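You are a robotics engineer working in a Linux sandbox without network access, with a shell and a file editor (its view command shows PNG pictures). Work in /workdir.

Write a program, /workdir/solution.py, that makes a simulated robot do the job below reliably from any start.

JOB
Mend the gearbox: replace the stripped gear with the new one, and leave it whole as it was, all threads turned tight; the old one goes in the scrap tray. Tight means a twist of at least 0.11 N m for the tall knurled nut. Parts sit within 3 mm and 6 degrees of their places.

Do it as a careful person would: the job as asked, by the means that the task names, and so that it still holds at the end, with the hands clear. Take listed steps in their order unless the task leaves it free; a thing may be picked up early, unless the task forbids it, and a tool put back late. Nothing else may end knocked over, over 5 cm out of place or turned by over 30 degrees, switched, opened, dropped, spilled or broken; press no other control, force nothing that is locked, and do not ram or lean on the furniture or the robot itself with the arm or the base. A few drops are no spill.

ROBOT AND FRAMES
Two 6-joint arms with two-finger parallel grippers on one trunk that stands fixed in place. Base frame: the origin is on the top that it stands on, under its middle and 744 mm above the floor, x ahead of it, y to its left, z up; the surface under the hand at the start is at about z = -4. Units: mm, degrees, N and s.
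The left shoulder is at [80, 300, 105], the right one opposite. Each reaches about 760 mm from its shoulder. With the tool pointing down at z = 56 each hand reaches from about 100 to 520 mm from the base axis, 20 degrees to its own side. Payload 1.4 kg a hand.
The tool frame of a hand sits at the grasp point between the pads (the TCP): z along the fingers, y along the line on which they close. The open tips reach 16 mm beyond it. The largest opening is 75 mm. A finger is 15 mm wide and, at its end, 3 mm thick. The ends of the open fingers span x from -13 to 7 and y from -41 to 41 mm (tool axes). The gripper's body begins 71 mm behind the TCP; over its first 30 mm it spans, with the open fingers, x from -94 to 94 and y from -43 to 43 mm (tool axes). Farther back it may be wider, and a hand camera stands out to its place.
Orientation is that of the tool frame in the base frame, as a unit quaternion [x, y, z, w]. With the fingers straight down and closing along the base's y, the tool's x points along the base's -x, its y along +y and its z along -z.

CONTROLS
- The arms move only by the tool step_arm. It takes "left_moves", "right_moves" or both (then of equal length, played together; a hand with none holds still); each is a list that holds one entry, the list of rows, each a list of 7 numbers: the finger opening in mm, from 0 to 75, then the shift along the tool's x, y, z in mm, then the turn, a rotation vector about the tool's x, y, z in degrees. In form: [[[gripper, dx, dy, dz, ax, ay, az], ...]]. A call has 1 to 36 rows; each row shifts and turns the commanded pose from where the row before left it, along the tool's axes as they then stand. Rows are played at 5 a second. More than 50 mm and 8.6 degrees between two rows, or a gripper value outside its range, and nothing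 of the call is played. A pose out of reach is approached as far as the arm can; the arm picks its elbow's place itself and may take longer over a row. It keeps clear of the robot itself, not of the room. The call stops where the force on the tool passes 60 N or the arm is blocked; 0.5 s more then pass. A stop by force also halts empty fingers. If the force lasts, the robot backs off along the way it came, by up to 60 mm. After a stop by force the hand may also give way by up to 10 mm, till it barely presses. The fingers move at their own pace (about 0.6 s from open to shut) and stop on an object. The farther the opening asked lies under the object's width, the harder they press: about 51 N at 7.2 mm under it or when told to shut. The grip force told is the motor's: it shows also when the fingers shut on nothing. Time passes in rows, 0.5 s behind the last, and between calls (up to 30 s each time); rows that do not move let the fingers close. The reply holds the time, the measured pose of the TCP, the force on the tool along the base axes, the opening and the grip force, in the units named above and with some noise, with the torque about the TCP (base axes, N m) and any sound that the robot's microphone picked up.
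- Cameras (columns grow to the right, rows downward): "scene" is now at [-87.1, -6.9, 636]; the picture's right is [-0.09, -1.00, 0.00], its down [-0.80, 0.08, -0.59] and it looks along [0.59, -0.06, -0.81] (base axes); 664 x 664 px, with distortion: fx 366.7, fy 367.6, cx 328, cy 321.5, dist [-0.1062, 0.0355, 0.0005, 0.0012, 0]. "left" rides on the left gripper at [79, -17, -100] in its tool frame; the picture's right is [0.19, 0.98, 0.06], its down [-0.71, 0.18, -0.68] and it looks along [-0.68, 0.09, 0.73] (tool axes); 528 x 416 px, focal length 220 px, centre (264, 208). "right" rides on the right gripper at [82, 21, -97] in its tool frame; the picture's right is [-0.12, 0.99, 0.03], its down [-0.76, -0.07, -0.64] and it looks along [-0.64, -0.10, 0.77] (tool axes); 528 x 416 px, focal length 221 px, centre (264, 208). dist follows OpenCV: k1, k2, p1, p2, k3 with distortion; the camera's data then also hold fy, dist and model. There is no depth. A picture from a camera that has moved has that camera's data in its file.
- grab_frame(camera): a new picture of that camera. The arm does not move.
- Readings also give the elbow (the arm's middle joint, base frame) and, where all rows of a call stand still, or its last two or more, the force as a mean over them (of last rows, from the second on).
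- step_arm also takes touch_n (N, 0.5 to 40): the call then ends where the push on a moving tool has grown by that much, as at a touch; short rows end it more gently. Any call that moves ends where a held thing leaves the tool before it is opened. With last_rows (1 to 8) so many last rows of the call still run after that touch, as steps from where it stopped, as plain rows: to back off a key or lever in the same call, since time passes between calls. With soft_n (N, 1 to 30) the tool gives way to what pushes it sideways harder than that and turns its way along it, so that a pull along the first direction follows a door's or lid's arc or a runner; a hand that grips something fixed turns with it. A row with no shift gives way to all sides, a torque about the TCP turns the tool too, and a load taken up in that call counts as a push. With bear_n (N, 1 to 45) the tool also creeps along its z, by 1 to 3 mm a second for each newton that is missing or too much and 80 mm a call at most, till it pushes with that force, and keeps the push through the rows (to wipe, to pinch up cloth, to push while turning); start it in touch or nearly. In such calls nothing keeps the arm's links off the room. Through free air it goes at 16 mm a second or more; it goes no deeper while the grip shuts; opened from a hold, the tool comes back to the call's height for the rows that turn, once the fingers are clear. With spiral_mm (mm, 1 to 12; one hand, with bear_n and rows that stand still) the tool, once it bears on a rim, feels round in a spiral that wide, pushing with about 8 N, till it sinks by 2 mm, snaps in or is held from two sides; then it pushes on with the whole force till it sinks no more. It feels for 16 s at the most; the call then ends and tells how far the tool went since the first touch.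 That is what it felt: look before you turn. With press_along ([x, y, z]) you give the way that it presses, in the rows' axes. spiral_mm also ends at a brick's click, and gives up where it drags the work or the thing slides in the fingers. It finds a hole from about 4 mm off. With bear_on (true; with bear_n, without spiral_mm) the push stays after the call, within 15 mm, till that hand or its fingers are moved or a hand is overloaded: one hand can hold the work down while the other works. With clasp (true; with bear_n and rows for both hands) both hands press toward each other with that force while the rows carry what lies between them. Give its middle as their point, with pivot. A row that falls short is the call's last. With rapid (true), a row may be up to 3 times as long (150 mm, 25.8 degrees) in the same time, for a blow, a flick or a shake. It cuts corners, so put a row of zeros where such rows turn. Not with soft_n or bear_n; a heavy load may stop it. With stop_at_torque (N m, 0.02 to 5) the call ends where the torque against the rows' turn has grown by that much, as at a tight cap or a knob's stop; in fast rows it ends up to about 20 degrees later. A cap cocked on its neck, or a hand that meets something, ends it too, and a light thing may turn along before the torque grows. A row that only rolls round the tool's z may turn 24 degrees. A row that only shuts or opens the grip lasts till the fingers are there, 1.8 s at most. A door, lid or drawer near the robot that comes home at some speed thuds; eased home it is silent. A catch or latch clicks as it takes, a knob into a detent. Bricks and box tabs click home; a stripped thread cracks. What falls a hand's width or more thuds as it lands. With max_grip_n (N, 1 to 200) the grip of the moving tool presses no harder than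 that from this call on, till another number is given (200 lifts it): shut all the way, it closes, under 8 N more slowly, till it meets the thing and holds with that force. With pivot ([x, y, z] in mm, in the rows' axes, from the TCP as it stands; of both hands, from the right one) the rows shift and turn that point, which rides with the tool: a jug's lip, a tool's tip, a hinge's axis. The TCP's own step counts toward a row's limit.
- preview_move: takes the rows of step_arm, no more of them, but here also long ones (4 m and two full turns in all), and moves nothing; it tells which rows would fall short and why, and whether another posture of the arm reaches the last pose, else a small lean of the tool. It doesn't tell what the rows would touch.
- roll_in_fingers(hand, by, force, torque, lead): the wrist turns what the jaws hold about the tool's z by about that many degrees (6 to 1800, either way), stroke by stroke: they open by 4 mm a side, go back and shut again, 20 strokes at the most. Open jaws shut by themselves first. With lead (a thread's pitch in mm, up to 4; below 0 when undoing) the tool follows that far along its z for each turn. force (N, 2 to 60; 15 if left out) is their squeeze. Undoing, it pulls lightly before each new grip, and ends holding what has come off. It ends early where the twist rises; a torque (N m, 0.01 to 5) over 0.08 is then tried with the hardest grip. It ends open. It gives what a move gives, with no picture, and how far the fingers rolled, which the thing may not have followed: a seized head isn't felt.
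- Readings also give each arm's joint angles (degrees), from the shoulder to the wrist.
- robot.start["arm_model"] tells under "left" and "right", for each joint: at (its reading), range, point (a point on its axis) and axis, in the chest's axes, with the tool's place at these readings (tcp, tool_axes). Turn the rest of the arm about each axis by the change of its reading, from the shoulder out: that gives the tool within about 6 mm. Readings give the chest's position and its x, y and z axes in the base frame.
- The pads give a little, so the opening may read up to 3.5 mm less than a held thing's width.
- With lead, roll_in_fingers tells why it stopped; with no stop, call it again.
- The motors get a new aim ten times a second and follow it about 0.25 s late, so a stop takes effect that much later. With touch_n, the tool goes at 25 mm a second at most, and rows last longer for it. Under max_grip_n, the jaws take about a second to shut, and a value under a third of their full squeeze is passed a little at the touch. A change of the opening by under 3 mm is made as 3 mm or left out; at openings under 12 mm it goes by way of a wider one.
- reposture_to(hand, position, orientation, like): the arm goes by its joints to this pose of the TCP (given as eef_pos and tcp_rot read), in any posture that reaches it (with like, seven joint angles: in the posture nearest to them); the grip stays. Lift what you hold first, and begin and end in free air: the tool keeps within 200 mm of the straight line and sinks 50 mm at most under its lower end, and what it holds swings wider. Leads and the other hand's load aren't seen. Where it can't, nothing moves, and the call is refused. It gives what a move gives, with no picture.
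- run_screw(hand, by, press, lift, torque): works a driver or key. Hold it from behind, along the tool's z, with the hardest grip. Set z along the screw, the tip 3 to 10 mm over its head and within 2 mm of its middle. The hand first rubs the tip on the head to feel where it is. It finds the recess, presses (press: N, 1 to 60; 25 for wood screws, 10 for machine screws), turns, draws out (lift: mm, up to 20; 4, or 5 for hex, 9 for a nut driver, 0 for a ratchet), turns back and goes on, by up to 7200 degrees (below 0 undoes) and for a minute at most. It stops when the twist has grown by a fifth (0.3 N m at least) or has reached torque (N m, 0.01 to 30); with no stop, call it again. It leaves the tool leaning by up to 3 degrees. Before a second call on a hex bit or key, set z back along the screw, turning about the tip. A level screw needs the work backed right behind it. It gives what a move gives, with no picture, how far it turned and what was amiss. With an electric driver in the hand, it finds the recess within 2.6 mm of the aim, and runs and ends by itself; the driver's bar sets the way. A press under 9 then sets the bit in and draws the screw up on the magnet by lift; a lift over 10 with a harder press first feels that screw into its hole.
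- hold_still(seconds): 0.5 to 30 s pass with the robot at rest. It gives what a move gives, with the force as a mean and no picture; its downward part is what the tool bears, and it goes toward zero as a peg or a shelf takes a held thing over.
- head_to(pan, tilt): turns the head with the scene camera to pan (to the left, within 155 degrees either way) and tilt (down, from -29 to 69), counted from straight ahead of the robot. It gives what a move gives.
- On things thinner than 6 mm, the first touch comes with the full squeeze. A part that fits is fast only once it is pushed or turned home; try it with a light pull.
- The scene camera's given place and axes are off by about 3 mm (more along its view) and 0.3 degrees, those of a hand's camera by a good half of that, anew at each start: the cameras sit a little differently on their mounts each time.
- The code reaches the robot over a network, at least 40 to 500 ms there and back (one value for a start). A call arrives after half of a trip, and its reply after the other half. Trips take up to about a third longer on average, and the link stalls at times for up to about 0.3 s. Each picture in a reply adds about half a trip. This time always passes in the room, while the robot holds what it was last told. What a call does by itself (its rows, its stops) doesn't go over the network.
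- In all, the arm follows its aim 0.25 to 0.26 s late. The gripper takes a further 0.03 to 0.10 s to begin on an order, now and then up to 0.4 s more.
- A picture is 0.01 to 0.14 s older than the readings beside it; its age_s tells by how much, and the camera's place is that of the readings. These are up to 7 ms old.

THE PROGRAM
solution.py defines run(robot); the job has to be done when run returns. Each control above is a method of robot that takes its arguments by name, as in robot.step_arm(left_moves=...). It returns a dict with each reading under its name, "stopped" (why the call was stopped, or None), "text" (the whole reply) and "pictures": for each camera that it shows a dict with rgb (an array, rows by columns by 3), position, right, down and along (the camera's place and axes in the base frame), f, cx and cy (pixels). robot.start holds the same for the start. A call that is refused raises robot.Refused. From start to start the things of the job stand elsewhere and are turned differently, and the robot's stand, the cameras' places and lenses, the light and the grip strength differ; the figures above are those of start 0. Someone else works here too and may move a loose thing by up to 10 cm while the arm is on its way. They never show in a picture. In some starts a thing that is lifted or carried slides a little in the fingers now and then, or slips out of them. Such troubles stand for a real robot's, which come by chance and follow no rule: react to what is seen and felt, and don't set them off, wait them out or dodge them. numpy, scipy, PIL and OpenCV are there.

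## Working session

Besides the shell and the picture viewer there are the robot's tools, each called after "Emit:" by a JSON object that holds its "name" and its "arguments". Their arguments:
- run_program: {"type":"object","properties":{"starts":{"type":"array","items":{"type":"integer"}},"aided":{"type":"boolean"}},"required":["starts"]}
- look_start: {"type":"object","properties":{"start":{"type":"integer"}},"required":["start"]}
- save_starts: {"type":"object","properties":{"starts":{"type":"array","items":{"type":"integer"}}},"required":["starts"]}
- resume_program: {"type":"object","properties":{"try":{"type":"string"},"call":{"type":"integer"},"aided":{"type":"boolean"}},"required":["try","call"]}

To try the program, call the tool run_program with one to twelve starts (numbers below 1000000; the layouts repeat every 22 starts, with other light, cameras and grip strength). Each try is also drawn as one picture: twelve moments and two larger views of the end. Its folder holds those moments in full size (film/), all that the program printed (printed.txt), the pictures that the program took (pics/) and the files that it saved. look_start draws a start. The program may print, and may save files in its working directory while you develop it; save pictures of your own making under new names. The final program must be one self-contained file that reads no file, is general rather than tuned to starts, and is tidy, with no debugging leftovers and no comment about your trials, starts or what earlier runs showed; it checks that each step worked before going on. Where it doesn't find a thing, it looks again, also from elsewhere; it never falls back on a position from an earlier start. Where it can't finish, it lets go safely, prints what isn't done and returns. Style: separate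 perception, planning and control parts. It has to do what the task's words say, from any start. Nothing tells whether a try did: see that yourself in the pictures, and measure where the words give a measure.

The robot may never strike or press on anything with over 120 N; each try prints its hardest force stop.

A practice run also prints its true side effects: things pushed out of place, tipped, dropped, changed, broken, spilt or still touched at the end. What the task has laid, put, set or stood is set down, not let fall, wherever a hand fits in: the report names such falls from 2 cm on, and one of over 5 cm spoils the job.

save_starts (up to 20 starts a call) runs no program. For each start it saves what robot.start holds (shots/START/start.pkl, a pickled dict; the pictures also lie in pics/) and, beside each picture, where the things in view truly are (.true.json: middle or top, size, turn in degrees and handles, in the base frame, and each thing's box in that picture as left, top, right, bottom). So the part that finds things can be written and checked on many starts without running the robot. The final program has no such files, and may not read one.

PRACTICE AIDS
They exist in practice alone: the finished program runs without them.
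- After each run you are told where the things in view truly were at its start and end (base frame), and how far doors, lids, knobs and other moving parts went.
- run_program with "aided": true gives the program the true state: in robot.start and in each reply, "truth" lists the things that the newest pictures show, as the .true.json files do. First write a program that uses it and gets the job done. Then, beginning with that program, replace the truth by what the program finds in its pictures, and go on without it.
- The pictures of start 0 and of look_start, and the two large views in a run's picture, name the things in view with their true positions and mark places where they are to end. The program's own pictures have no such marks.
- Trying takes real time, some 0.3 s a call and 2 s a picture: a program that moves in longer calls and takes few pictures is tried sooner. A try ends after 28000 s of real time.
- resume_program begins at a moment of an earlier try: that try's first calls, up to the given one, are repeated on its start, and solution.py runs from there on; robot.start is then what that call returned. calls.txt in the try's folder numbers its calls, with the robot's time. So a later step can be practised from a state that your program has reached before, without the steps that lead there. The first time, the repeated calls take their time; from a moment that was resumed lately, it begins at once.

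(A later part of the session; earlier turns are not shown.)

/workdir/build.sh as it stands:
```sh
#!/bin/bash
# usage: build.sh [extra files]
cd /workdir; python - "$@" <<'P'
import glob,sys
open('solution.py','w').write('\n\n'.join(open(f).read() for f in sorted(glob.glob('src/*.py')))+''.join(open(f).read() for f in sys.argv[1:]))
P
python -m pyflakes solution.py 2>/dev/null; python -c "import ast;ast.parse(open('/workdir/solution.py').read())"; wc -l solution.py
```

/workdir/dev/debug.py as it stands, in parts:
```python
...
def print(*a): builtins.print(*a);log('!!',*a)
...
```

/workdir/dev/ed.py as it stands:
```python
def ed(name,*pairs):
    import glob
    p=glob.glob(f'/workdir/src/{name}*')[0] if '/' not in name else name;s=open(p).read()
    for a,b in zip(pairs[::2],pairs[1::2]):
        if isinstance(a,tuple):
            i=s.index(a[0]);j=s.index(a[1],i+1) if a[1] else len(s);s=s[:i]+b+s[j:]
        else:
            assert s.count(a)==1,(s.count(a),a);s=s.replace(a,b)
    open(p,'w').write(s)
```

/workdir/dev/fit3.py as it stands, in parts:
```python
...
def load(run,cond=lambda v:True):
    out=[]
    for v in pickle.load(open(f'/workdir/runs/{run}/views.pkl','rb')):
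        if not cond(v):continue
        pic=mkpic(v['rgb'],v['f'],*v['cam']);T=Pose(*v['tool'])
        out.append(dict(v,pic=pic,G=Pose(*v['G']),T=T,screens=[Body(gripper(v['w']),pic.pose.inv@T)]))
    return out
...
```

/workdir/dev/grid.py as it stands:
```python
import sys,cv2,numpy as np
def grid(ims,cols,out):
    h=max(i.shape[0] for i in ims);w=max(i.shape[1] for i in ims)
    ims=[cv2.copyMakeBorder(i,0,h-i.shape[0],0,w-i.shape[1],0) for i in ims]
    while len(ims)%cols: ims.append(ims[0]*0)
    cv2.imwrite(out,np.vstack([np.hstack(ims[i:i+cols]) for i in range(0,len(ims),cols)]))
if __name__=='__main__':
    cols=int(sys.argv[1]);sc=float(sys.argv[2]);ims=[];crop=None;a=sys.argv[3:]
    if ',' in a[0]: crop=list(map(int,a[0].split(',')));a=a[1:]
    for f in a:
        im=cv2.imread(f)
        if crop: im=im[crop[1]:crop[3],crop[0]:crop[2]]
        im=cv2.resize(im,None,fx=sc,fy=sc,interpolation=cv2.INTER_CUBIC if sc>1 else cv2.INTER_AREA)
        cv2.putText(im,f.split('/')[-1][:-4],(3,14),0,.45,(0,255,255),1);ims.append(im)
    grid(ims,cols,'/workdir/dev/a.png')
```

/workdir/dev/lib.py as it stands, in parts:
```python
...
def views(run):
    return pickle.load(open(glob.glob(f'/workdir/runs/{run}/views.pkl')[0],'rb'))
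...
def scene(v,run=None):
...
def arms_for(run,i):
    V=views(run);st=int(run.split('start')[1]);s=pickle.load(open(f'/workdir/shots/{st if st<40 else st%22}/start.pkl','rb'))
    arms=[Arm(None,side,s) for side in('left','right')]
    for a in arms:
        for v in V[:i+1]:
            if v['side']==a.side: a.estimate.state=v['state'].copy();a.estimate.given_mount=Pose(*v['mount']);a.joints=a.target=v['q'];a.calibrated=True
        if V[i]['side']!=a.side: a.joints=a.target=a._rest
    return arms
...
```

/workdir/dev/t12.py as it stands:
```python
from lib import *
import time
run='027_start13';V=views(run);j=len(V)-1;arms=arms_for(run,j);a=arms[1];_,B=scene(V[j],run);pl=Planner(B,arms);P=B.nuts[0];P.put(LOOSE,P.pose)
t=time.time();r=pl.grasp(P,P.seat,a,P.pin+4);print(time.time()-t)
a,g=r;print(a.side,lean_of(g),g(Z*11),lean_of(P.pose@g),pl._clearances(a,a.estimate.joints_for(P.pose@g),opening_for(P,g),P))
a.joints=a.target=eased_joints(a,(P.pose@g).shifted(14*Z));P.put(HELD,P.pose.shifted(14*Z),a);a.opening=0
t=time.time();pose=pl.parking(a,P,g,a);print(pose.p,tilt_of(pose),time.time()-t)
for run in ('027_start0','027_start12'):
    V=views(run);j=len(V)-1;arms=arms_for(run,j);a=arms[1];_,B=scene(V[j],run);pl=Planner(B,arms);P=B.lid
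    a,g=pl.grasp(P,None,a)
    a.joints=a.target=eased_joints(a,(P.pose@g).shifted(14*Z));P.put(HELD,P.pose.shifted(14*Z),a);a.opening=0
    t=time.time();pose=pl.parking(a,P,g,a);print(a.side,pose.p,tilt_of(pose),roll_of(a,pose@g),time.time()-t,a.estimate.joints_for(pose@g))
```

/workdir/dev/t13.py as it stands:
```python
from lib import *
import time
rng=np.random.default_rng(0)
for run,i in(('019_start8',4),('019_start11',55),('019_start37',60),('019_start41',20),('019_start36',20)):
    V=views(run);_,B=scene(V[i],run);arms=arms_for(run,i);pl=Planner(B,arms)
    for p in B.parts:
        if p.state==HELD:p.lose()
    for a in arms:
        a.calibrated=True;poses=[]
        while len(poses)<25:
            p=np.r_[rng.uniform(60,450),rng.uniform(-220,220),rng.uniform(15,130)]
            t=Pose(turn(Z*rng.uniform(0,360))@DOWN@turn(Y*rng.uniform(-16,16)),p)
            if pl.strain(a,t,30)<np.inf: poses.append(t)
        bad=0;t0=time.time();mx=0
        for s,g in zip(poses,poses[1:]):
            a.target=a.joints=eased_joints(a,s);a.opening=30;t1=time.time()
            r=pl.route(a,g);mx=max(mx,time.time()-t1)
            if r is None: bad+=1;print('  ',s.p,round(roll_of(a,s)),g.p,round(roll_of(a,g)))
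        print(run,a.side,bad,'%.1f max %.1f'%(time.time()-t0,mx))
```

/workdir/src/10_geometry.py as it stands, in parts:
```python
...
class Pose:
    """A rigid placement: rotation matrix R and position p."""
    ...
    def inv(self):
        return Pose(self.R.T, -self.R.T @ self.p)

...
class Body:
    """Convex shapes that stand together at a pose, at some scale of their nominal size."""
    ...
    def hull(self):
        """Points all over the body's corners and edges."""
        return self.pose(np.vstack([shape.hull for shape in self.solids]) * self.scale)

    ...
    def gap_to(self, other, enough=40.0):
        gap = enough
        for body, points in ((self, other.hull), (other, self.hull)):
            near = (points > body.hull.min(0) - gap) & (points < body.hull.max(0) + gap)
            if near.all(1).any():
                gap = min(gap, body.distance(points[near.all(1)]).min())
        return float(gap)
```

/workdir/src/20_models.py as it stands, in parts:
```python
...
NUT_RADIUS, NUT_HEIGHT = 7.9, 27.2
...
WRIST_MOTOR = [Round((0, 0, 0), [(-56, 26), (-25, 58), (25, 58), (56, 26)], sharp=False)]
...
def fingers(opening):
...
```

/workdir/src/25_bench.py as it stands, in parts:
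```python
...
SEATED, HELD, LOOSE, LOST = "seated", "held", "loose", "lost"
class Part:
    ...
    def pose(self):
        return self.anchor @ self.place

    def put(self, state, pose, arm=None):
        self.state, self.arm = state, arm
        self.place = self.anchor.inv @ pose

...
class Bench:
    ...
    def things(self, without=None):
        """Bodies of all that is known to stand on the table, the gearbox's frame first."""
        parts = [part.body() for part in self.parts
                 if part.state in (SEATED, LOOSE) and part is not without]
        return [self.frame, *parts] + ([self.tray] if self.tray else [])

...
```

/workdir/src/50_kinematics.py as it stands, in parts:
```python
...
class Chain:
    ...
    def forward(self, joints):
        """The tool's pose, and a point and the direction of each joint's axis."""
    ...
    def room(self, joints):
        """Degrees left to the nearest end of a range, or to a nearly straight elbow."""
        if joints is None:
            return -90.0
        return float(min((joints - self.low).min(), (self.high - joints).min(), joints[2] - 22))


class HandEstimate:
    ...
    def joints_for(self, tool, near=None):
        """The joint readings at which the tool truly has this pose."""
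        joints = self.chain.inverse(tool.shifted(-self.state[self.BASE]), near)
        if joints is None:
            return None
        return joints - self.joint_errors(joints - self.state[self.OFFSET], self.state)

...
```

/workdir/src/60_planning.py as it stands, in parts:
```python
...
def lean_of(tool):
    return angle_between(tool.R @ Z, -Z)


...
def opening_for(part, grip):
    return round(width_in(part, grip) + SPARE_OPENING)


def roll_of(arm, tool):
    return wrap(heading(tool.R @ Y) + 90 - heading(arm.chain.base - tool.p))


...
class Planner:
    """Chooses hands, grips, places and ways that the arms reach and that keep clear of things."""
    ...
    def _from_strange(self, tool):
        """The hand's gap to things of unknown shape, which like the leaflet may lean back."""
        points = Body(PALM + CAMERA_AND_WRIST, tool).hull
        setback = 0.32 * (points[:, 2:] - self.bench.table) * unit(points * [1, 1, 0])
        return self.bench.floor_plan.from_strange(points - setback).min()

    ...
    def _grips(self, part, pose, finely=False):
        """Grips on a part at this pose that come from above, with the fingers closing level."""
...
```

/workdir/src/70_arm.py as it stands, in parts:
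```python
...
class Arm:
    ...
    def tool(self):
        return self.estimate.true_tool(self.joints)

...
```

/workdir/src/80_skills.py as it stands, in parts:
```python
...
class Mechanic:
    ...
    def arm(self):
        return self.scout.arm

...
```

```bash
cd /workdir && cat src/70_arm.py src/75_scout.py; cat dev/faults.py dev/t5.py
```

```text
# =====================================================================================
# Control: the arms
# =====================================================================================


class Trouble(Exception):
    """A step did not work out."""


class OutOfReach(Trouble):
    """The robot kept an arm from going where it was told."""


class Link:
    """Passes calls to the robot and its readings to the arms."""

    def __init__(self, robot):
        self.robot = robot
        self.arms = [Arm(self, side, robot.start) for side in ("left", "right")]
        self.call("hold_still", seconds=1)
        for arm in self.arms:
            arm.start_afresh()

    def call(self, name, **arguments):
        try:
            reply = getattr(self.robot, name)(**arguments)
        except self.robot.Refused as refusal:
            raise Trouble(f"the robot refused: {refusal}") from refusal
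        if "left_eef_pos" in reply:
            for arm in self.arms:
                arm.take(reply)
        return reply

    def picture(self, camera):
        return Picture(self.call("grab_frame", camera=camera)["pictures"][camera])


class Arm:
    """Moves a hand by its true poses, through soft joints that stick."""

    STIFFNESS = np.array([70, 65, 70, 10, 9, 10.0])  # N m a radian
    STICKING = np.array([0.17, 0.22, 0.15, 0.14, 0.2, 0.24])  # degrees

    def __init__(self, link, side, start):
        self.link, self.side = link, side
        chest = Pose(np.array(start["chest axes"]).T, start["chest position"])
        self.chain = Chain(start["arm_model"][side], chest)
        self.estimate = HandEstimate(self.chain, None)
        self.joints = self.chain.rest
        self.take(start)
        self.estimate.given_mount = self.read.inv @ Picture(start["pictures"][side]).pose
        self.calibrated, self.fixes = False, 0
        self.opening = WIDE_OPEN
        self.start_afresh()
        overhead = Pose(turn(Z * 180) @ DOWN, self.chain.base * [1, 1.08, 0] + 230 * Z)
        self._rest, self.tucked = (eased_joints(self, overhead.shifted(X * reach))
                                   for reach in (190, 125))

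    def take(self, reply):
        def reading(name):
            return reply[f"{self.side}_{name}"]
        self.read = Pose(Rotation.from_quat(reading("tcp_rot")).as_matrix(), reading("eef_pos"))
        coarse = np.array(reading("joint angles"), float)[Chain.USED]
        joints = self.chain.inverse(self.read, coarse)
        self._note(coarse if joints is None else joints)
        self.width, self.torque = reading("width"), np.array(reading("wrist_torque"))

    def take_camera(self, camera):
        """A picture's own data tell where the motors had got to by then."""
        joints = self.chain.inverse(camera @ self.estimate.given_mount.inv, self.joints)
        if joints is not None:
            self._note(joints)

    def _note(self, joints):
        self.estimate.moved(joints - self.joints)
        self.joints = joints

    def start_afresh(self):
        """Take it that the robot's command is now where the hand stands."""
        self.command, self.target, self.lead, self.rests = self.read, self.joints, np.zeros(6), 0

    @property
    def tool(self):
        return self.estimate.true_tool(self.joints)

    @property
    def aim(self):
        return self.estimate.true_tool(self.target)

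    @property
    def rest(self):
        """Where the hand waits, clear of the work."""
        return self.estimate.true_tool(self._rest)

    @property
    def margin(self):
        """The gap to keep from things in passing."""
        return 10 if self.calibrated else 28

    def _row(self, start, end):
        step = start.inv @ end
        return [float(value) for value in (self.opening, *step.p, *turn_vector(step.R))]

    def admits(self, tool):
        """Whether the robot, which keeps clear of its own body, lets the hand work at a pose."""
        inward = level(heading(self.chain.base - tool.p)) - Z
        path = np.linspace(self.target, eased_joints(self, tool.shifted(3 * inward)), 7)
        poses = [self.command] + [self.chain.forward(joints)[0] for joints in path[1:]]
        rows = list(map(self._row, poses, poses[1:]))
        text = self.link.call("preview_move", **{f"{self.side}_moves": [rows]})["text"]
        return f"{len(rows)} (" not in text or "robot's body" not in text

    def _play(self, commands, **options):
        """Play a row for each commanded pose, or several where it lies far off."""
        poses = [self.command]
        for command in commands:
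            start, change = poses[-1], poses[-1].change_to(command)
            count = int(max(np.linalg.norm(change[:3]) / 48, np.linalg.norm(change[3:]) / 25)) + 1
            poses += [start.nudged(change * (k + 1) / count) for k in range(count)]
        rows, self.command = list(map(self._row, poses, poses[1:])), poses[-1]
        for first in range(0, len(rows), 36):
            part = rows[first:first + 36]
            quick = {"rapid": True} if max(np.linalg.norm(r[4:]) for r in part) > 8.5 else {}
            reply = self.link.call("step_arm", **{f"{self.side}_moves": [part]}, **quick, **options)
            if reply["stopped"]:
                self.start_afresh()
                raise Trouble(f"the {self.side} hand stopped: {reply['stopped']}")
            if "out of reach" in reply["text"]:
                self.start_afresh()
                raise OutOfReach(f"the {self.side} hand fell short of its aim")

    def follow(self, path, push=0.0, free=True):
        """Go through these joint angles, pressing down with push (N).

        In free air, where the hand comes to rest shows where its command truly lies."""
        commands, before = [], self.joints
        slack, backlash = self.estimate.slack, self.estimate.BACKLASH
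        for joints in path:
            slack = np.clip(slack - 4 * (joints - before), -backlash, backlash)
            self.lead = np.clip(self.lead + 4 * (joints - before), -self.STICKING, self.STICKING)
            self.target = joints + self.estimate.slack - slack
            levers = np.degrees(self.chain.slopes(joints)[1][2]) / 1000
            aimed = self.target + self.lead - np.degrees(levers * push / self.STIFFNESS)
            aimed = np.clip(aimed, self.chain.low + 0.6, self.chain.high - 0.6)
            commands.append(self.chain.forward(aimed)[0])
            before = joints
        self._play(commands)
        if free:
            self.rests += 1
            miss = self.chain.forward(self.target)[0].change_to(self.read)
            self.command = self.command.nudged(miss * max(1 / self.rests, 0.3))

    def go_through(self, poses, **how):
        path = [self.target]
        for pose in poses:
            path.append(eased_joints(self, pose, path[-1]))
            if self.chain.room(path[-1]) < -3:
                raise Trouble(f"the {self.side} hand doesn't reach where it has to go")
        self.follow(path[1:], **how)

    def move(self, goal, step=6.0, **how):
        """Go straight to a pose, by rows of that many mm."""
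        start = self.aim
        change = start.change_to(goal)
        count = int(max(np.linalg.norm(change[:3]) / step, np.linalg.norm(change[3:]) / 8)) + 1
        self.go_through([start.nudged(change * (k + 1) / count) for k in range(count)], **how)

    def settle(self, goal, within=0.45, tries=7):
        """Come to rest closely on a pose in free air."""
        for _ in range(tries):
            miss = self.tool.change_to(goal)
            if np.linalg.norm(miss * [1, 1, 0.5, 0.4, 0.4, 0.3]) < within:
                break
            self.move(goal)

    def lower(self, goal):
        """Sink to a pose and on, till the hand is held back; returns how high above it that is."""
        for height in np.arange((self.aim.p - goal.p)[2] - 3, -18, -3):
            self.move(goal.shifted(Z * height), step=1.6, free=False)
            if (self.tool.p - self.aim.p)[2] > 3.4:
                break
        return (self.tool.p - goal.p)[2]

    def relax(self):
        """Stop pressing on what the hand touches."""
        self.follow([self.joints], free=False)

    def grip(self, opening):
        if opening != self.opening:
            self.opening = opening
            self._play([self.command] * 2, max_grip_n=200)
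# =====================================================================================
# Control: getting about and looking
# =====================================================================================


def head_pictures(link):
    """Pictures of the head's camera: as it stands, then turned to other sides."""
    yield link.picture("scene")
    for pan, tilt in ((0, 60), (30, 55), (-30, 55)):
        link.call("head_to", pan=pan, tilt=tilt)
        yield link.picture("scene")


def survey(link):
    """The bench, as the head's camera finds it with the hands out of the way."""
    for arm in link.arms:
        arm.move(arm.rest, step=16)
    for picture in head_pictures(link):
        gearbox = find_gearbox(picture)
        if gearbox:
            bench = Bench(*gearbox)
            bench.tray = find_tray(picture, bench.table)
            if bench.tray:
                bench.floor_plan = FloorPlan(picture, bench.table, bench.things() + [bench.stand])
                return bench
    raise Trouble("the gearbox or the scrap tray isn't to be seen")


class Scout:
    """Takes one hand at a time over the bench, and keeps what is known of both up to date."""

    def __init__(self, link, bench, planner):
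        self.link, self.bench, self.planner = link, bench, planner
        self.arm = min(link.arms, key=lambda arm: level_distance(arm.chain.base, bench.gearbox.p))
        size = self.arm.estimate.SIZE
        self.arm.estimate.covariance[size, size] = 1.5 ** 2

    def travel(self, goal):
        path = self.planner.route(self.arm, goal)
        if path is None:
            raise Trouble(f"there is no clear way for the {self.arm.side} hand")
        self.arm.follow(path)

    def withdraw(self):
        if np.linalg.norm(self.arm.aim.change_to(self.arm.rest)) > 5:
            self.travel(self.arm.rest)

    def use(self, arm):
        """Make an arm the working one; the first time, find where its hand truly is."""
        if arm is not self.arm:
            self.withdraw()
            self.arm = arm
        top = self.bench.lid.seat(Z * LID_TOP)
        for height in (60, 90, 130):
            if not arm.calibrated:
                for lookout in self.planner.lookouts(arm, top, height, 3):
                    self.travel(lookout)
                    self.look()
                arm.calibrated = arm.fixes >= 3
        if not arm.calibrated:
            raise Trouble(f"the {arm.side} hand's camera doesn't find the gearbox")

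    def look(self):
        """A picture from the working hand, which also corrects the hand's pose."""
        arm = self.arm
        picture = self.link.picture(arm.side)
        arm.take_camera(picture.pose)
        if arm.width > WIDE_OPEN - 3:
            calibrate_mount(picture, arm.estimate, arm.width)
        picture.hands = [Body(fingers(hand.width) + PALM, hand.tool) for hand in self.link.arms]
        arm.fixes += track_gearbox(picture, arm.estimate, arm.joints, self.bench)
        picture.hands = [body.at(hand.tool) for body, hand in zip(picture.hands, self.link.arms)]
        picture.pose = arm.tool @ arm.estimate.mount()
        return picture

    def look_round(self, point, height, count):
        """Pictures of a point from several sides."""
        self.use(self.planner.nearer_arm(point, self.arm))
        pictures = []
        for lookout in self.planner.lookouts(self.arm, point, height, count):
            path = self.planner.route(self.arm, lookout)
            if path:
                self.arm.follow(path)
                self.arm.grip(WIDE_OPEN)
                pictures.append(self.look())
        return pictures

    def find_tray(self):
        self.withdraw()
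        for picture in head_pictures(self.link):
            tray = find_tray(picture, self.bench.table)
            if tray:
                self.bench.tray = tray
                return
        raise Trouble("the scrap tray isn't to be seen")

    def _specks(self, part):
        """Points at which the head's camera sees something that may be this part."""
        bench = self.bench
        self.withdraw()
        picture = self.link.picture("scene")
        bench.tray = find_tray(picture, bench.table) or bench.tray
        specks = FloorPlan(picture, bench.table, bench.things() + [bench.stand]).specks(part)
        return [speck + 10 * Z for speck in specks
                if -80 < speck[0] < 600 and abs(speck[1]) < SIDEWAYS]

    def _hints(self, part):
        """Points near which to look for a part: what the head sees, then what is hidden from it."""
        bench = self.bench
        yield from self._specks(part)[:1]
        specks = self._specks(part)
        yield from specks[:2]
        yield np.r_[part.centre()[:2], bench.table + 25]
        yield bench.lid.seat(Z * LID_TOP)
        yield from specks[2:5]
        yield from bench.gearbox([(-60, -75, 25), (100, 0, 25), (0, 105, 25), (-130, 105, 25),
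                                  (-180, -75, 25)])
        yield bench.tray.pose(Z * TRAY_RIM)
        yield from table_grid(130, bench.table + 10, (110, 380), (-130, 140)).reshape(-1, 3)

    def find(self, part):
        """Search for a part whose place isn't known, and measure from close by how it lies."""
        if part.state != LOST:
            return
        for point in self._hints(part):
            pose = spot_part(self.look_round(point, 85, 3), part, point, 110)
            if pose is not None and self._measure(part, pose):
                return
        raise Trouble(f"the {part.name} isn't to be found")

    def _measure(self, part, pose):
        top = np.r_[part.centre(pose)[:2], part.body(pose).hull[:, 2].max()]
        pictures = self.look_round(top, 35, 3 if tilt_of(pose) < 12 else 5)
        pose = measure_part(pictures, part, pose)
        if pose is not None:
            part.put(SEATED if part.is_on_its_pin(pose) else LOOSE, pose)
        return pose is not None

    def confirm(self, part, doubt):
        """See a part where it is thought to lie, if need be from other sides; returns its pose."""
        seen = Sighting(self.look(), part, part.pose, doubt)
        if seen.good:
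            return seen.pose
        pictures = self.look_round(part.centre() + 20 * Z, 35, 3)
        pose, merit = triangulate(pictures, part, part.pose, doubt + doubt_of(1, 2.5, 0, 0))
        if merit < BORNE_OUT:
            part.lose()
            raise Trouble(f"the {part.name} isn't where it should be")
        return pose

    def check_hold(self, part, slide=3.0):
        """Feel that a part is still held, and see whether it has slid in the fingers."""
        arm = self.arm
        if arm.width < width_in(part, part.place.inv) - 6:
            raise Trouble(f"the {part.name} is no longer between the fingers")
        picture = self.look()
        axes = np.kron(np.eye(2), arm.tool.R)
        doubt = axes @ np.diag([3, 0.3, slide, 0.5, 4, 0.5]) ** 2 @ axes.T
        as_taken = Sighting(picture, part, part.pose, doubt_of(0.1, 0.1, 0.1, 0.1), tries=0)
        seen = Sighting(picture, part, part.pose, doubt)
        if seen.good and seen.agreement > as_taken.agreement + 0.12:
            part.put(HELD, seen.pose, arm)
        return picture


# ---------------- fault injection ----------------
import os;SEED=7
_follow=Arm.follow
class FI: rng=None;plan=None;seen=[]
def follow(self,path,**k):
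    b=D.bench;load=b and b.load_of(self)
    if load and len(path)>4 and D.tag.split()[0] in('park','fit','scrap') and k=={}:
        if FI.rng is None:
            FI.rng=np.random.default_rng(int(abs(SEED+self.link.robot.start["left_ft_force"][0]*1000+self.link.robot.start['left_eef_pos'][0]*10)))
            FI.plan=set(FI.rng.choice(8,2,replace=False));log('FAULT plan',FI.plan,os.getcwd())
        key=(load.name,b.old_gear.state==SEATED or load is b.old_gear)
        if key not in FI.seen:
            FI.seen.append(key)
            if len(FI.seen)-1 in FI.plan:
                n=1+int(FI.rng.uniform()**1.5*(len(path)-1))
                _follow(self,path[:n],free=False);log('FAULT drop',tell(load),n,len(path))
                self.grip(round(self.width)+12);self.grip(0);self.start_afresh()
                self.link.call('grab_frame',camera='scene');log('FAULT now',tell(load))
                raise Trouble('the held thing left the tool')
    return _follow(self,path,**k)
Arm.follow=follow
from lib import *
import re
ims=[]
for arg in sys.argv[1:]:
    run,name=arg.split(':')
    n=int([l for l in open(f'/workdir/runs/{run}/log.txt') if 'no hand' in l][0].split()[0])
    V=views(run);i=min(k for k,v in enumerate(V) if v['n']>n);j=max(k for k,v in enumerate(V) if v['n']<=n)
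    arms=arms_for(run,j);pic,B=scene(V[i],run);P=part_of(B,name);P.put(LOOSE,P.pose);pl=Planner(B,arms)
    ims.append(scene(V[j])[0].rgb[...,::-1])
    R=[]
    for g in pl._grips(P,P.pose):
        for a in arms:
            T=P.pose@g;q=a.estimate.joints_for(T)
            if a.chain.room(q)>2.5 and abs(roll_of(a,T))<135:
                c=np.array([*pl._clearances(a,q,opening_for(P,g),P),pl._from_strange(T)])
                R.append(((c-[.5,5,8,-25]).min(),a.side,round(lean_of(g)),round(lean_of(T)),round(roll_of(a,T)),c))
    R.sort(key=lambda r:-r[0]);print(run,P.pose.p,tilt_of(P.pose),len(R))
    for r in R[:3]:print('   ',*r[1:])
grid(ims,len(ims),'a.png')
```

```bash
cd /workdir/dev && timeout 500 python t5.py "027_start13:outer nut" 2>&1 | tail -8; sed -n '1,2p;8,$p' t12.py > t13.py; timeout 500 python t13.py 2>&1 | tail
```

```text
027_start13 [322.51 -82.21   2.1 ] 88.88315559142482 57
    right 83 6 -51 [-2.44 16.43 40.   81.  ]
    right 68 21 -50 [-2.51 14.61 40.   39.  ]
    right 90 10 39 [ -2.54   5.1   40.   107.71]
right [ 368.98 -220.37   46.7 ] 68.0 123.77287558105155 2.388242483139038 [ 56.01  22.22 134.5   38.47 170.38 -72.91]
right [126.7   56.29  47.11] 68.00000000000001 -104.06681078285806 1.6848063468933105 [45.92 41.56 95.29 81.59 20.55 52.05]
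```

```bash
cd /workdir/dev && cat > t14.py <<'E'
from lib import *
run='027_start13';V=views(run);j=len(V)-1;arms=arms_for(run,j);a=arms[1];pic,B=scene(V[j],run);pl=Planner(B,arms);P=B.nuts[0];P.put(LOOSE,P.pose)
print('nut in tray frame',B.tray.pose.inv(P.pose.p),B.tray.pose.inv(P.pose(Z*NUT_HEIGHT)),NUT_HEIGHT,NUT_RADIUS,B.table, B.tray.shapes[0].hull.max(0), B.scale)
R=[]
for g in pl._grips(P,P.pose,True):
    T=P.pose@g;q=a.estimate.joints_for(T)
    if a.chain.room(q)>2.5 and abs(roll_of(a,T))<135:
        tips=Body(fingers(opening_for(P,g)),T)
        gaps=[tips.hull[:,2].min()-B.table+3]+[tips.gap_to(t) for t in B.things(P)]
        R.append((min(gaps),np.round(gaps,1),round(lean_of(g)),round(lean_of(T)),g(Z*11).round(1)))
R.sort(key=lambda r:-r[0])
for r in R[:8]:print(*r)
E
python t14.py; sed -n 1,77p ../src/20_models.py
```

```text
nut in tray frame [-26.15  83.34   7.04] [-3.61 68.13  7.66] 27.2 7.9 -5.0 [53.37 65.45  4.  ] 0.9942318745305432
0.32798255739802684 [ 0.3  3.2 40.   7.4 38.8 40.   0.4] 128 41 [ 0.   0.  -0.3]
0.004333126796979059 [ 2.2  3.5 40.   1.7 37.6 40.   0. ] 125 36 [0.  0.  0.1]
-0.03465605882792033 [ 0.7  6.5 40.   6.8 40.  40.  -0. ] 122 35 [0.  0.  0.5]
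-0.440995768142443 [ 2.6  4.6 40.   1.5 38.7 40.  -0.4] 119 31 [0.  0.  0.9]
-0.9253987511748392 [ 3.   4.  40.   2.3 39.4 40.  -0.9] 113 25 [0.  0.  1.8]
-1.2290045096708582 [ 1.1  9.3 40.   8.5 40.  40.  -1.2] 116 29 [0.  0.  1.4]
-1.3521592099999253 [ 4.2 -0.3 40.  -1.4 36.2 38.7 -0.2] 122 33 [0.  0.  0.5]
-1.5082182285920993 [ 4.4 -0.4 40.  -1.5 40.  40.  -1.1] 125 36 [0.  0.  0.1]
# =====================================================================================
# Shapes of the things, in mm at their nominal size
# =====================================================================================
# Gearbox frame: origin on the table midway between the studs, x away from the motor, z up.
# A part's frame has its origin in the middle of its underside.

BOARD_TOP, RIM = 18.5, 69.0
STUD_X, STUD_TOP, THREAD_LENGTH, PITCH = 48.0, 83.4, 4.7, 0.8
SHAFT_FOOT, SHAFT_TOP = np.array([-11.0, -3.0, 58.2]), 75.8
MOTOR_AXIS = (0, 20.6, 60.1)
EAR, LID_ROOF, LID_TOP = 3.2, 17.4, 28.4
NUT_RADIUS, NUT_HEIGHT = 7.9, 27.2
GEAR_RADIUS, DISC, HUB_RADIUS, GEAR_HEIGHT = 18.3, 8.3, 7.8, 24.0
TRAY_FLOOR, TRAY_RIM = 4.0, 25.0

FRAME = [
    Block((-180.6, 65.15), (-40.1, 70), (1.2, BOARD_TOP), spacing=4),
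    *(ring((x, y, BOARD_TOP + 0.5), 3.15, 10) for x in (-171.4, 55.9) for y in (-30.9, 60.7)),
    Round(MOTOR_AXIS, [(-170, 42.2), (-110, 42.2)], 0, [(-154, 42.5), (-133.9, 42.5)], 3),
    Round(MOTOR_AXIS, [(-180, 30), (-170, 41.2), (-110, 41.2), (-90, 25)], 0, sharp=False),
    Block((-215, -37), (14, 27), (54, 66), sharp=False),
    Block((-95, 25), (-10, 27), (BOARD_TOP, 45), sharp=False),
    Block((-36.9, 36.9), (-29.9, 29.9), (41.35, RIM), solid=False), rectangle(34.15, 27.15, RIM),
    Block((-36.7, 36.7), (-29.7, 29.7), (41.5, 58), sharp=False),
    *(Block((s * 34.5, s * 36.7), (-29.7, 29.7), (58, RIM - 0.2), sharp=False) for s in (-1, 1)),
    *(Block((-36.7, 36.7), (s * 27.5, s * 29.7), (58, RIM - 0.2), sharp=False) for s in (-1, 1)),
    *(Block((s * 36, s * 56.6), (-8.6, 8.6), (56.6, RIM - 0.1)) for s in (-1, 1)),
    *(Round((s * STUD_X, 0, 0), [(RIM, 2.47), (STUD_TOP, 2.47)]) for s in (-1, 1)),
    Round(SHAFT_FOOT * [1, 1, 0], [(59.3, 2.46), (SHAFT_TOP, 2.46)])]
LID = [
    Block((-37, 37), (-29.95, 29.95), (0, LID_ROOF)), rectangle(34.15, 27.15, 0),
    *(Block((s * 34.5, s * 59.2), (-8.85, 8.85), (0, EAR)) for s in (-1, 1)),
    Block((-15.5, 15.5), (-5.05, 5.05), (LID_ROOF, LID_TOP)),
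    *(ring((s * STUD_X, 0, z), 3.4, 10) for s in (-1, 1) for z in (0, EAR))]
NUT = [Round((0, 0, 0), [(0, NUT_RADIUS), (NUT_HEIGHT, NUT_RADIUS)],
             rings=[(0, NUT_RADIUS), (NUT_HEIGHT, 7.65)], spacing=1.2)]
GEAR = [
    Round((0, 0, 0), [(0, GEAR_RADIUS), (DISC, GEAR_RADIUS)], spacing=2.5),
    Round((0, 0, 0), [(DISC, HUB_RADIUS), (GEAR_HEIGHT, HUB_RADIUS)], spacing=1.5),
    *(ring((0, 0, z), 2.8) for z in (0, GEAR_HEIGHT))]


def tray_shapes(length, width):
    a, b = length / 2, width / 2
    return [Block((-a, a), (-b, b), (0, TRAY_FLOOR)),
            *(Block((s * (a - 6), s * a), (-b, b), (0, TRAY_RIM)) for s in (-1, 1)),
            *(Block((-a, a), (s * (b - 6), s * b), (0, TRAY_RIM)) for s in (-1, 1))]


# The robot's mast, and the plates and turrets of its arms, in the base frame.
STAND = [
    Round((10, 0, 0), [(-10, 57), (70, 45)]),
    Block((-30, 42), (-34, 34), (70, 560), ((-190, -135), (-25, 25))),
    *(Block((14, 104), (s * 186, s * 412), (-10, 4)) for s in (-1, 1)),
    *(Round((65, s * 300, 0), [(0, 55), (150, 60)]) for s in (-1, 1))]

# The hand, in the tool's frame.
TIP, PAD = 15.0, 4.0  # the fingertips along z, and how far behind them a part is held
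PALM = [Block((-94, 35), (-48, 48), (-130, -66), sharp=False),
        Block((-94, 0), (-85, 85), (-90, -64), sharp=False)]
CAMERA_AND_WRIST = [Block((35, 102), (-45, 45), (-130, -76)),
                    Block((-112, -5), (-36, 36), (-290, -130))]
# A ball round the fifth joint that holds its motor, however the wrist is turned.
WRIST_MOTOR = [Round((0, 0, 0), [(-56, 26), (-25, 58), (25, 58), (56, 26)], sharp=False)]


@lru_cache(maxsize=64)
def fingers(opening):
    shapes = []
    for side in (-1, 1):
        def ys(inner, outer):
            return side * (opening / 2 + inner), side * (opening / 2 + outer)
        shapes += [
            Block((-33.3, 5.8), ys(0.8, 8.45), (-18, 14), ((-6.2, 5.45), ys(0.05, 2.85)),
                  spacing=1.5),
            Block((-60, 14), ys(0, 30), (-66, -17), ((-33, 8), ys(0.3, 9)), sharp=False)]
    return shapes
```

View /workdir/dev/a.png

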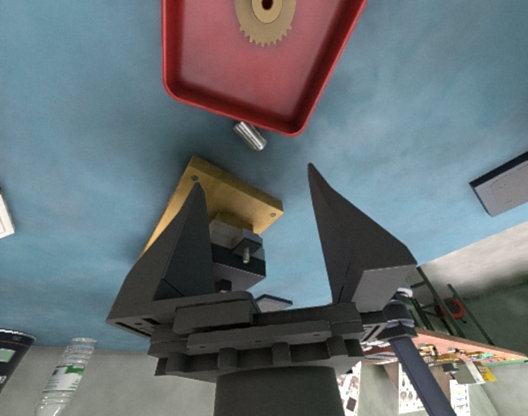

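```bash
cd /workdir && grep -h -i "tray" runs/027_start*/log.txt | grep -v Trouble | head -30 | cut -c1-220; sed -n '/^def find_tray/,/^def /p' src/40_survey.py; cat dev/lib.py
```

```text
def find_tray(picture, table):
    """The red tray as a body, or None."""
    places = table_grid(2, table + 0.6 * TRAY_RIM)
    pixels = picture.project(places)
    rgb = picture.sample(pixels, cv2.GaussianBlur(picture.rgb.astype(np.float32), (0, 0), 0.7))
    red = picture.shows(pixels) & (rgb[..., 0] > np.maximum(1.75 * rgb[..., 1], rgb[..., 2]) + 8)
    red = cv2.morphologyEx(np.uint8(red), cv2.MORPH_OPEN, np.ones((3, 3)))
    for contour in cv2.findContours(red, cv2.RETR_EXTERNAL, cv2.CHAIN_APPROX_NONE)[0]:
        rim = places[contour[:, 0, 1], contour[:, 0, 0], :2].astype(np.float32)
        centre, size, yaw = cv2.minAreaRect(rim)
        if 75 < min(size) < 125 and 105 < max(size) < 165:
            return Body(tray_shapes(*size), upright((*centre, table), yaw))
    return None


class FloorPlan:
    """Where the table is seen to be bare, and where things stand that aren't accounted for."""

    STEP = 3

    def __init__(self, picture, table, known):
        self.places = table_grid(self.STEP, table)
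        pixels = picture.project(self.places)
        shown = picture.shows(pixels)
        bare = shown & (picture.sample(pixels, bare_table(picture)) > 0)
        odd = shown & ~bare
        for body in known:
            odd[odd] = ~body.hides(picture.pose.p, self.places[odd], 6)
        self._patches = ndimage.label(ndimage.binary_opening(odd, np.ones((4, 4))))[0]
        self._areas = np.bincount(self._patches.ravel()) * self.STEP ** 2
        self._colours = picture.sample(pixels, picture.rgb)
        strange = (self._patches > 0) & (self._areas[self._patches] > 5000)
        self._bare_round = ndimage.distance_transform_edt(bare) * self.STEP
        self._from_strange = self.STEP * (ndimage.distance_transform_edt(~strange)
                                          - ndimage.distance_transform_edt(strange))

    def _read(self, table, points):
        cells = (np.asarray(points)[..., :2] - [WORK_X[0], WORK_Y[0]]) / self.STEP
        cells = np.clip(np.round(cells), 0, np.subtract(table.shape, 1)).astype(int)
        return table[cells[..., 0], cells[..., 1]]

    def bare_round(self, points):
        """Radius of the bare patch under each point."""
        return self._read(self._bare_round, points)

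    def shun(self, point):
        """Take it that the table isn't bare at a point after all."""
        self._bare_round = np.minimum(self._bare_round, level_distance(self.places, point) - 30)

    def from_strange(self, points):
        """Level distance from each point to the nearest large odd patch; below zero within one."""
        return self._read(self._from_strange, points)

    def specks(self, part):
        """Middles of the odd patches that may be this part, the likeliest first."""
        footprint = np.prod(np.ptp(part.body(Pose()).hull[:, :2], axis=0) + 6)
        found = []
        for label in np.flatnonzero((self._areas > footprint / 6) & (self._areas < footprint * 5)):
            patch = self._patches == label
            border = ndimage.binary_dilation(patch, iterations=3) & ~patch
            merit = (part.has_colour(np.median(self._colours[patch], 0))
                     + 2 * np.mean(self._bare_round[border] > 0)
                     - abs(np.log(self._areas[label] / footprint)))
            found.append((merit, self.places[patch].mean(0)))
        return [middle for _, middle in sorted(found, key=lambda entry: -entry[0])]
import glob,pickle,sys,json,os
for f in sorted(glob.glob('/workdir/src/[0-8]*.py')): exec(compile(open(f).read(),f,'exec'))
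sys.path.insert(0,'/workdir/dev')
from grid import grid
np.set_printoptions(precision=2,suppress=True,linewidth=200)
def draw(pic,outs,sc=2,box=None,gamma=.8,txt=None):
    x0,y0,x1,y1=box or (0,0,*pic.size)
    x0=max(0,int(x0));y0=max(0,int(y0));x1=int(x1);y1=int(y1)
    im=cv2.resize(pic.rgb[y0:y1,x0:x1,::-1],None,fx=sc,fy=sc,interpolation=cv2.INTER_CUBIC)
    im=(255*(im/255.)**gamma).astype(np.uint8)
    for o in outs:
        m=np.abs(o.misfit(o.pixels))
        for p,w,e in zip(o.pixels,o.weight,m):
            c=(0,255,0) if w>0 and e<.8 else (0,0,255)
            q=((p-[x0,y0]+.5)*sc-.5)
            cv2.circle(im,(int(q[0]*16),int(q[1]*16)),12 if sc>1 else 4,c,-1,cv2.LINE_AA,4)
    if txt: cv2.putText(im,txt,(3,14),0,.45,(0,255,255),1)
    return im
def mkpic(rgb,f,R,p):
    return Picture(dict(rgb=rgb,f=f,cx=264,cy=208,right=R[:,0],down=R[:,1],along=R[:,2],position=p))
def views(run):
    return pickle.load(open(glob.glob(f'/workdir/runs/{run}/views.pkl')[0],'rb'))
_fp={}
def scene(v,run=None):
    pic=mkpic(cv2.imdecode(v['rgb'],1),v['f'],*v['cam'])
    pic.hands=[Body(fingers(w)+PALM,Pose(*p)) for p,w in v['hands']]
    b=Bench(Pose(*v['G']),v['s']);b.tray=Body(tray_shapes(*v['tray'][1]),Pose(*v['tray'][0]))
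    class A: tool=Pose(*v['hands'][v['side']=='right'][0])
    for p,(st,po) in zip(b.parts,v['parts']): p.put(st,Pose(*po),A if st==HELD else None)
    if run:
        if run not in _fp:
            j=json.load(open(f'/workdir/runs/{run}/pics/000_scene.json'));j['rgb']=cv2.imread(f'/workdir/runs/{run}/pics/000_scene.png')[...,::-1]
            b0=Bench(b.gearbox,b.scale);b0.tray=b.tray
            _fp[run]=FloorPlan(Picture(j),b.table,b0.things()+[b.stand])
        b.floor_plan=_fp[run]
    return pic,b
def part_of(b,name): return [p for p in b.parts if p.name==name][0]
def arms_for(run,i):
    V=views(run);st=int(run.split('start')[1]);s=pickle.load(open(f'/workdir/shots/{st if st<40 else st%22}/start.pkl','rb'))
    arms=[Arm(None,side,s) for side in('left','right')]
    for a in arms:
        for v in V[:i+1]:
            if v['side']==a.side: a.estimate.state=v['state'].copy();a.estimate.given_mount=Pose(*v['mount']);a.joints=a.target=v['q'];a.calibrated=True
        if V[i]['side']!=a.side: a.joints=a.target=a._rest
    return arms
Arm.admits=lambda s,t:True
```

```bash
cd /workdir/dev && cat > t15.py <<'E'
from lib import *
for run in sorted(glob.glob('/workdir/runs/027_start*')):
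    run=os.path.basename(run);st=int(run.split('start')[1])
    if not os.path.exists(f'/workdir/runs/{run}/views.pkl'): continue
    v=views(run)[-1]
    f=glob.glob(f'/workdir/shots/{st}/**/*scene.true.json',recursive=True)
    if not f: continue
    t=json.load(open(f[0]))
    t=t if isinstance(t,list) else t.get('things',t)
    tr=[x for x in t if 'tray' in x['name']][0]
    print(run,np.round(v['tray'][1],1),np.round(v['tray'][0][1],1),{k:tr[k] for k in tr if k not in('name','box')})
E
python t15.py 2>&1 | cut -c1-260
```

```text
027_start0 [102.3 127.7] [390.2 -32.1  -5. ] {'centre': [388.0, -29.0, 9.0], 'size': [128.0, 94.0, 26.0], 'yaw': 103.0, 'tilt': 0, 'foot_top_z': [-4.0, 22.0]}
027_start1 [131.6 101.7] [ 382.6 -134.3   -5. ] {'centre': [380.0, -131.0, 10.0], 'size': [125.0, 94.0, 27.0], 'yaw': -148.0, 'tilt': 0, 'foot_top_z': [-3.0, 24.0]}
027_start10 [128.2 111.8] [333.5 -25.2  -5. ] {'centre': [326.0, -26.0, 12.0], 'size': [127.0, 98.0, 28.0], 'yaw': -100.0, 'tilt': 0, 'foot_top_z': [-2.0, 26.0]}
027_start12 [113.4 132.4] [ 417.6 -111.2   -5. ] {'centre': [418.0, -108.0, 9.0], 'size': [130.0, 98.0, 27.0], 'yaw': -88.0, 'tilt': 0, 'foot_top_z': [-5.0, 22.0]}
027_start13 [106.7 130.9] [ 375.9 -149.4   -5. ] {'centre': [379.0, -154.0, 4.0], 'size': [127.0, 99.0, 27.0], 'yaw': -70.0, 'tilt': 0, 'foot_top_z': [-9.0, 18.0]}
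027_start14 [130. 102.] [273. -85.  -5.] {'centre': [271.0, -84.0, 9.0], 'size': [129.0, 92.0, 26.0], 'yaw': 92.0, 'tilt': 0, 'foot_top_z': [-4.0, 22.0]}
027_start17 [129.3 107.3] [379.6 -27.7  -5. ] {'centre': [387.0, -30.0, 6.0], 'size': [130.0, 98.0, 27.0], 'yaw': 65.0, 'tilt': 0, 'foot_top_z': [-8.0, 19.0]}
027_start2 [109. 128.] [ 334.7 -151.2   -5. ] {'centre': [335.0, -157.0, 4.0], 'size': [128.0, 99.0, 27.0], 'yaw': -85.0, 'tilt': 0, 'foot_top_z': [-9.0, 18.0]}
027_start3 [ 93.4 133.8] [386.1 -80.4  -5. ] {'centre': [388.0, -82.0, 6.0], 'size': [121.0, 94.0, 26.0], 'yaw': -11.0, 'tilt': 0, 'foot_top_z': [-8.0, 19.0]}
027_start4 [139.8  97.7] [372.5   6.   -5. ] {'centre': [369.0, 4.0, 8.0], 'size': [129.0, 96.0, 28.0], 'yaw': -163.0, 'tilt': 0, 'foot_top_z': [-6.0, 22.0]}
027_start5 [106.6 131.4] [367.  -96.4  -5. ] {'centre': [359.0, -94.0, 13.0], 'size': [130.0, 95.0, 28.0], 'yaw': -88.0, 'tilt': 0, 'foot_top_z': [-1.0, 27.0]}
027_start7 [124. 102.] [369. -92.  -5.] {'centre': [369.0, -94.0, 6.0], 'size': [129.0, 94.0, 26.0], 'yaw': -91.0, 'tilt': 0, 'foot_top_z': [-7.0, 19.0]}
```

```bash
cd /workdir/dev && python - <<'E'
from ed import ed
ed('60','''        things = bench.things(without)
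        read, (_, shoulder, elbow, wrist, motor, _), _ = arm.chain.forward(joints)
        bulge = Body(WRIST_MOTOR, Pose(p=tool(read.inv(motor))))
        tips_gap, *hand_gaps = (min(body.hull[:, 2].min() - bench.table + 3,
                                    *(body.gap_to(thing) for thing in things))
                                for body in (tips, hand, bulge))
''','''        read, (_, shoulder, elbow, wrist, motor, _), _ = arm.chain.forward(joints)
        bulge = Body(WRIST_MOTOR, Pose(p=tool(read.inv(motor))))
        tips_gap, *hand_gaps = (self._gap(body, without) for body in (tips, hand, bulge))
''','''    def _clearances(self''','''    def _gap(self, body, without):
        """A body's gap to the table and the things. The tray, seen aslant, measures too large."""
        bench = self.bench
        return min(body.hull[:, 2].min() - bench.table + 3, *(
            body.gap_to(thing) + 2 * (thing is bench.tray) for thing in bench.things(without)))

    def _clearances(self''')
E
sed -n '/def things/,/^$/p;/def body/,/^$/p' ../src/25_bench.py; sed -n '/^class Body/,/^def /p' ../src/10_geometry.py; timeout 500 python t12.py
```

```text
    def body(self, pose=None):
        return Body(self.shapes, pose or self.pose, self.bench.scale)

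    def things(self, without=None):
        """Bodies of all that is known to stand on the table, the gearbox's frame first."""
        parts = [part.body() for part in self.parts
                 if part.state in (SEATED, LOOSE) and part is not without]
        return [self.frame, *parts] + ([self.tray] if self.tray else [])

class Body:
    """Convex shapes that stand together at a pose, at some scale of their nominal size."""

    def __init__(self, shapes, pose=None, scale=1.0):
        self.shapes, self.pose, self.scale = shapes, pose or Pose(), scale
        self.solids = [shape for shape in shapes if shape.normals is not None]

    def at(self, pose):
        return Body(self.shapes, pose, self.scale)

    def edges(self, eye):
        """Points on the edges, and the edges' directions there."""
        eye = self.pose.inv(eye) / self.scale
        points, tangents = zip(*(shape.edges(eye) for shape in self.shapes))
        return self.pose(np.vstack(points) * self.scale), np.vstack(tangents) @ self.pose.R.T

    def entry(self, eyes, points, margin=0.0):
        """Share of each way from eye to point before it meets the body, grown by the margin."""
        eyes = self.pose.inv(eyes).reshape(-1, 3) / self.scale
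        rays = self.pose.inv(points) / self.scale - eyes
        share = np.ones(len(rays))
        for shape in self.solids:
            rate = shape.normals @ rays.T + 1e-12
            reach = (shape.offsets[:, None] + margin - shape.normals @ eyes.T) / rate
            enter = np.where(rate < 0, reach, 0).max(0)
            leave = np.where(rate > 0, reach, 1).min(0)
            share = np.where(enter < np.minimum(leave, share), enter, share)
        return share

    def hides(self, eye, points, margin=-0.03):
        return self.entry(eye, points, margin) < 1

    @cached_property
    def hull(self):
        """Points all over the body's corners and edges."""
        return self.pose(np.vstack([shape.hull for shape in self.solids]) * self.scale)

    def distance(self, points):
        """About how far each point lies outside the body; never more than it truly does."""
        local = self.pose.inv(points) / self.scale
        return self.scale * np.min([(local @ shape.normals.T - shape.offsets).max(-1)
                                    for shape in self.solids], 0)

    def gap_to(self, other, enough=40.0):
        gap = enough
        for body, points in ((self, other.hull), (other, self.hull)):
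            near = (points > body.hull.min(0) - gap) & (points < body.hull.max(0) + gap)
            if near.all(1).any():
                gap = min(gap, body.distance(points[near.all(1)]).min())
        return float(gap)
3.9692916870117188Traceback (most recent call last):
  File "/workdir/dev/t12.py", line 5, in <module>
    a,g=r;print(a.side,lean_of(g),g(Z*11),lean_of(P.pose@g),pl._clearances(a,a.estimate.joints_for(P.pose@g),opening_for(P,g),P))
    ^^^
TypeError: cannot unpack non-iterable NoneType object
```

```bash
cd /workdir/dev && python - <<'E'
from lib import *
run='027_start13';V=views(run);j=len(V)-1;arms=arms_for(run,j);a=arms[1];pic,B=scene(V[j],run);pl=Planner(B,arms);P=B.nuts[0];P.put(LOOSE,P.pose)
R=[]
for g in pl._grips(P,P.pose,True):
  for a in arms:
    T=P.pose@g;q=a.estimate.joints_for(T)
    if a.chain.room(q)>2.5 and abs(roll_of(a,T))<135:
        c=np.array([*pl._clearances(a,q,opening_for(P,g),P),pl._from_strange(T)])
        R.append(((c-[.5,3,3,-5]).min(),a.side,c,round(lean_of(g)),round(lean_of(T)),g(Z*11).round(1)))
R.sort(key=lambda r:-r[0])
for r in R[:8]:print(*r)
print([(p.name,p.state,p.pose.p) for p in B.parts])
E
sed -n 1,125p ../src/25_bench.py
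```

```text
-0.1629639102321505 right [  0.34  16.27  40.   117.04] 90 20 [ 0.   0.  13.5]
-0.20928062901339217 right [ 0.29  9.92 40.   54.74] 68 22 [0.  0.  9.1]
-0.37286499974671816 right [  0.25   2.63  40.   107.08] 90 10 [ 0.   0.  13.5]
-0.4369010430278877 right [ 0.06 12.63 40.   72.06] 74 19 [ 0.   0.  16.2]
-0.45780334325218064 right [ 0.04  7.69 40.   63.29] 71 22 [ 0.   0.  16.7]
-0.49726973206347935 right [ 0.   11.79 40.   30.  ] 65 24 [0.  0.  9.6]
-0.5037571457583674 left [ -0.     5.69  40.   119.44] 104 16 [ 0.   0.  18.3]
-0.5141758902077012 left [ -0.01   9.88  40.   108.  ] 98 11 [ 0.   0.  19.2]
[('outer nut', 'loose', array([323.02, -79.82,   2.04])), ('inner nut', 'seated', array([289.92,  77.65,  66.83])), ('lid', 'seated', array([292.65,  29.45,  63.19])), ('stripped gear', 'loose', array([ 375.61, -149.75,   -1.68])), ('new gear', 'seated', array([288.38,  40.56,  52.79]))]
# =====================================================================================
# What is known of the bench
# =====================================================================================

SEATED, HELD, LOOSE, LOST = "seated", "held", "loose", "lost"


class Part:
    """A part of the gearbox. Lengths are nominal; heights count from its underside."""

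    shapes = None
    round = True     # looks the same however it is turned about its own axis
    rests = (0,)     # tilts at which it can lie: upright, the next best, and any others
    topples = 0      # from this tilt or less it falls back on its underside
    radius = 0
    middle = 0       # height of its bulk
    proud = 0        # how far above its seat it stays when it is only slipped on
    tolerance = 0.9  # pixels by which its edges may miss its shapes

    def __init__(self, bench, name, seat, pin):
        self.bench, self.name = bench, name
        self._seat, self._pin = np.array(seat, float), pin
        self.state, self.arm = SEATED, None
        self.place = Pose()  # from its seat if seated, from the tool if held, else from the base

    @property
    def seat(self):
        return self.bench.gearbox @ Pose(p=self._seat * self.bench.scale)

    @property
    def pin(self):
        """How far it has to rise from its seat to clear its studs or its shaft."""
        return (self._pin - self._seat[2]) * self.bench.scale

    @property
    def anchor(self):
        if self.state == HELD:
            return self.arm.tool
        return self.seat if self.state == SEATED else Pose()

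    @property
    def pose(self):
        return self.anchor @ self.place

    def put(self, state, pose, arm=None):
        self.state, self.arm = state, arm
        self.place = self.anchor.inv @ pose

    def lose(self):
        self.put(LOST, self.pose)

    def body(self, pose=None):
        return Body(self.shapes, pose or self.pose, self.bench.scale)

    def centre(self, pose=None):
        return (pose or self.pose)(Z * self.middle * self.bench.scale)

    def resting(self, attitude, spot):
        """Its pose with the bulk over that spot and its lowest point on the spot's level."""
        pose = Pose(attitude)
        lowest = self.body(pose).hull[:, 2].min()
        return pose.shifted(spot - np.r_[self.centre(pose)[:2], lowest])

    def turned_over(self, pose):
        return pose @ about(self.centre(Pose()), np.r_[0, 0, 0, 180 * X])

    def is_on_its_pin(self, pose):
        offset = self.seat.inv @ pose
        return (np.hypot(*offset.p[:2]) < 3.5 and -4 < offset.p[2] < self.proud + 3.5
                and tilt_of(offset) < 10)

    def handle(self, approach):
        """The point to take it by and its width there, for fingers that point this way."""
        raise NotImplementedError

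    def has_colour(self, rgb):
        return True


class Nut(Part):
    shapes, rests, topples, tolerance = NUT, (0, 90, 180), 20, 1.25
    radius, middle, proud = NUT_RADIUS, NUT_HEIGHT / 2, THREAD_LENGTH

    def handle(self, approach):
        return Z * (self.middle - approach[2] * (self.middle - PAD)), 2 * NUT_RADIUS


class Lid(Part):
    shapes, round, rests, topples = LID, False, (0, 180, 157), 68
    radius, middle = 60, LID_ROOF / 2

    def handle(self, approach):
        if approach[2] < -0.5:
            return Z * (LID_TOP - PAD), 12
        return np.array([-np.copysign(53, approach[0]), 0, EAR / 2]), 18

    def has_colour(self, rgb):
        return 0.6 * rgb.max() < rgb.min() < 130


class Gear(Part):
    shapes, rests, topples, tolerance = GEAR, (0, 123, 180), 55, 1.4
    radius, middle = GEAR_RADIUS, DISC / 2

    def handle(self, approach):
        if approach[2] < -0.6:
            return Z * (DISC + GEAR_HEIGHT) / 2, 2 * HUB_RADIUS
        return Z * self.middle, 2 * GEAR_RADIUS - 1


class NewGear(Gear):
    def has_colour(self, rgb):
        return rgb.min() > 0.7 * rgb.max()


class StrippedGear(Gear):
    def has_colour(self, rgb):
        return rgb[2] < 0.8 * rgb[0]


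class Bench:
    """The gearbox, its parts and the tray. The gearbox anchors the frame that all poses are in."""

    def __init__(self, gearbox, scale):
        self.gearbox, self.scale = gearbox, scale
```

```bash
cd /workdir/dev && python - <<'E'
from ed import ed
ed('60','body.gap_to(thing) + 2 * (thing is bench.tray)','body.gap_to(thing) + 2.5 * (thing is bench.tray)')
E
timeout 500 python t12.py; cd /workdir && ./build.sh dev/debug.py dev/faults.py && awk 'length>100' src/*.py
```

```text
0.20728611946105957
right 90.0 [ 0.    0.   13.52] 20.04062539695028 (0.8370360897678495, 16.269468255184467, 40.0)
[ 200.39 -110.49    2.79] 90.00000000000001 0.996859073638916
right [ 368.98 -220.37   46.7 ] 68.0 123.77287558105155 2.4572882652282715 [ 56.01  22.22 134.5   38.47 170.38 -72.91]
right [126.7   56.29  47.11] 68.00000000000001 -104.06681078285806 1.7188365459442139 [45.92 41.56 95.29 81.59 20.55 52.05]
2347 solution.py
```

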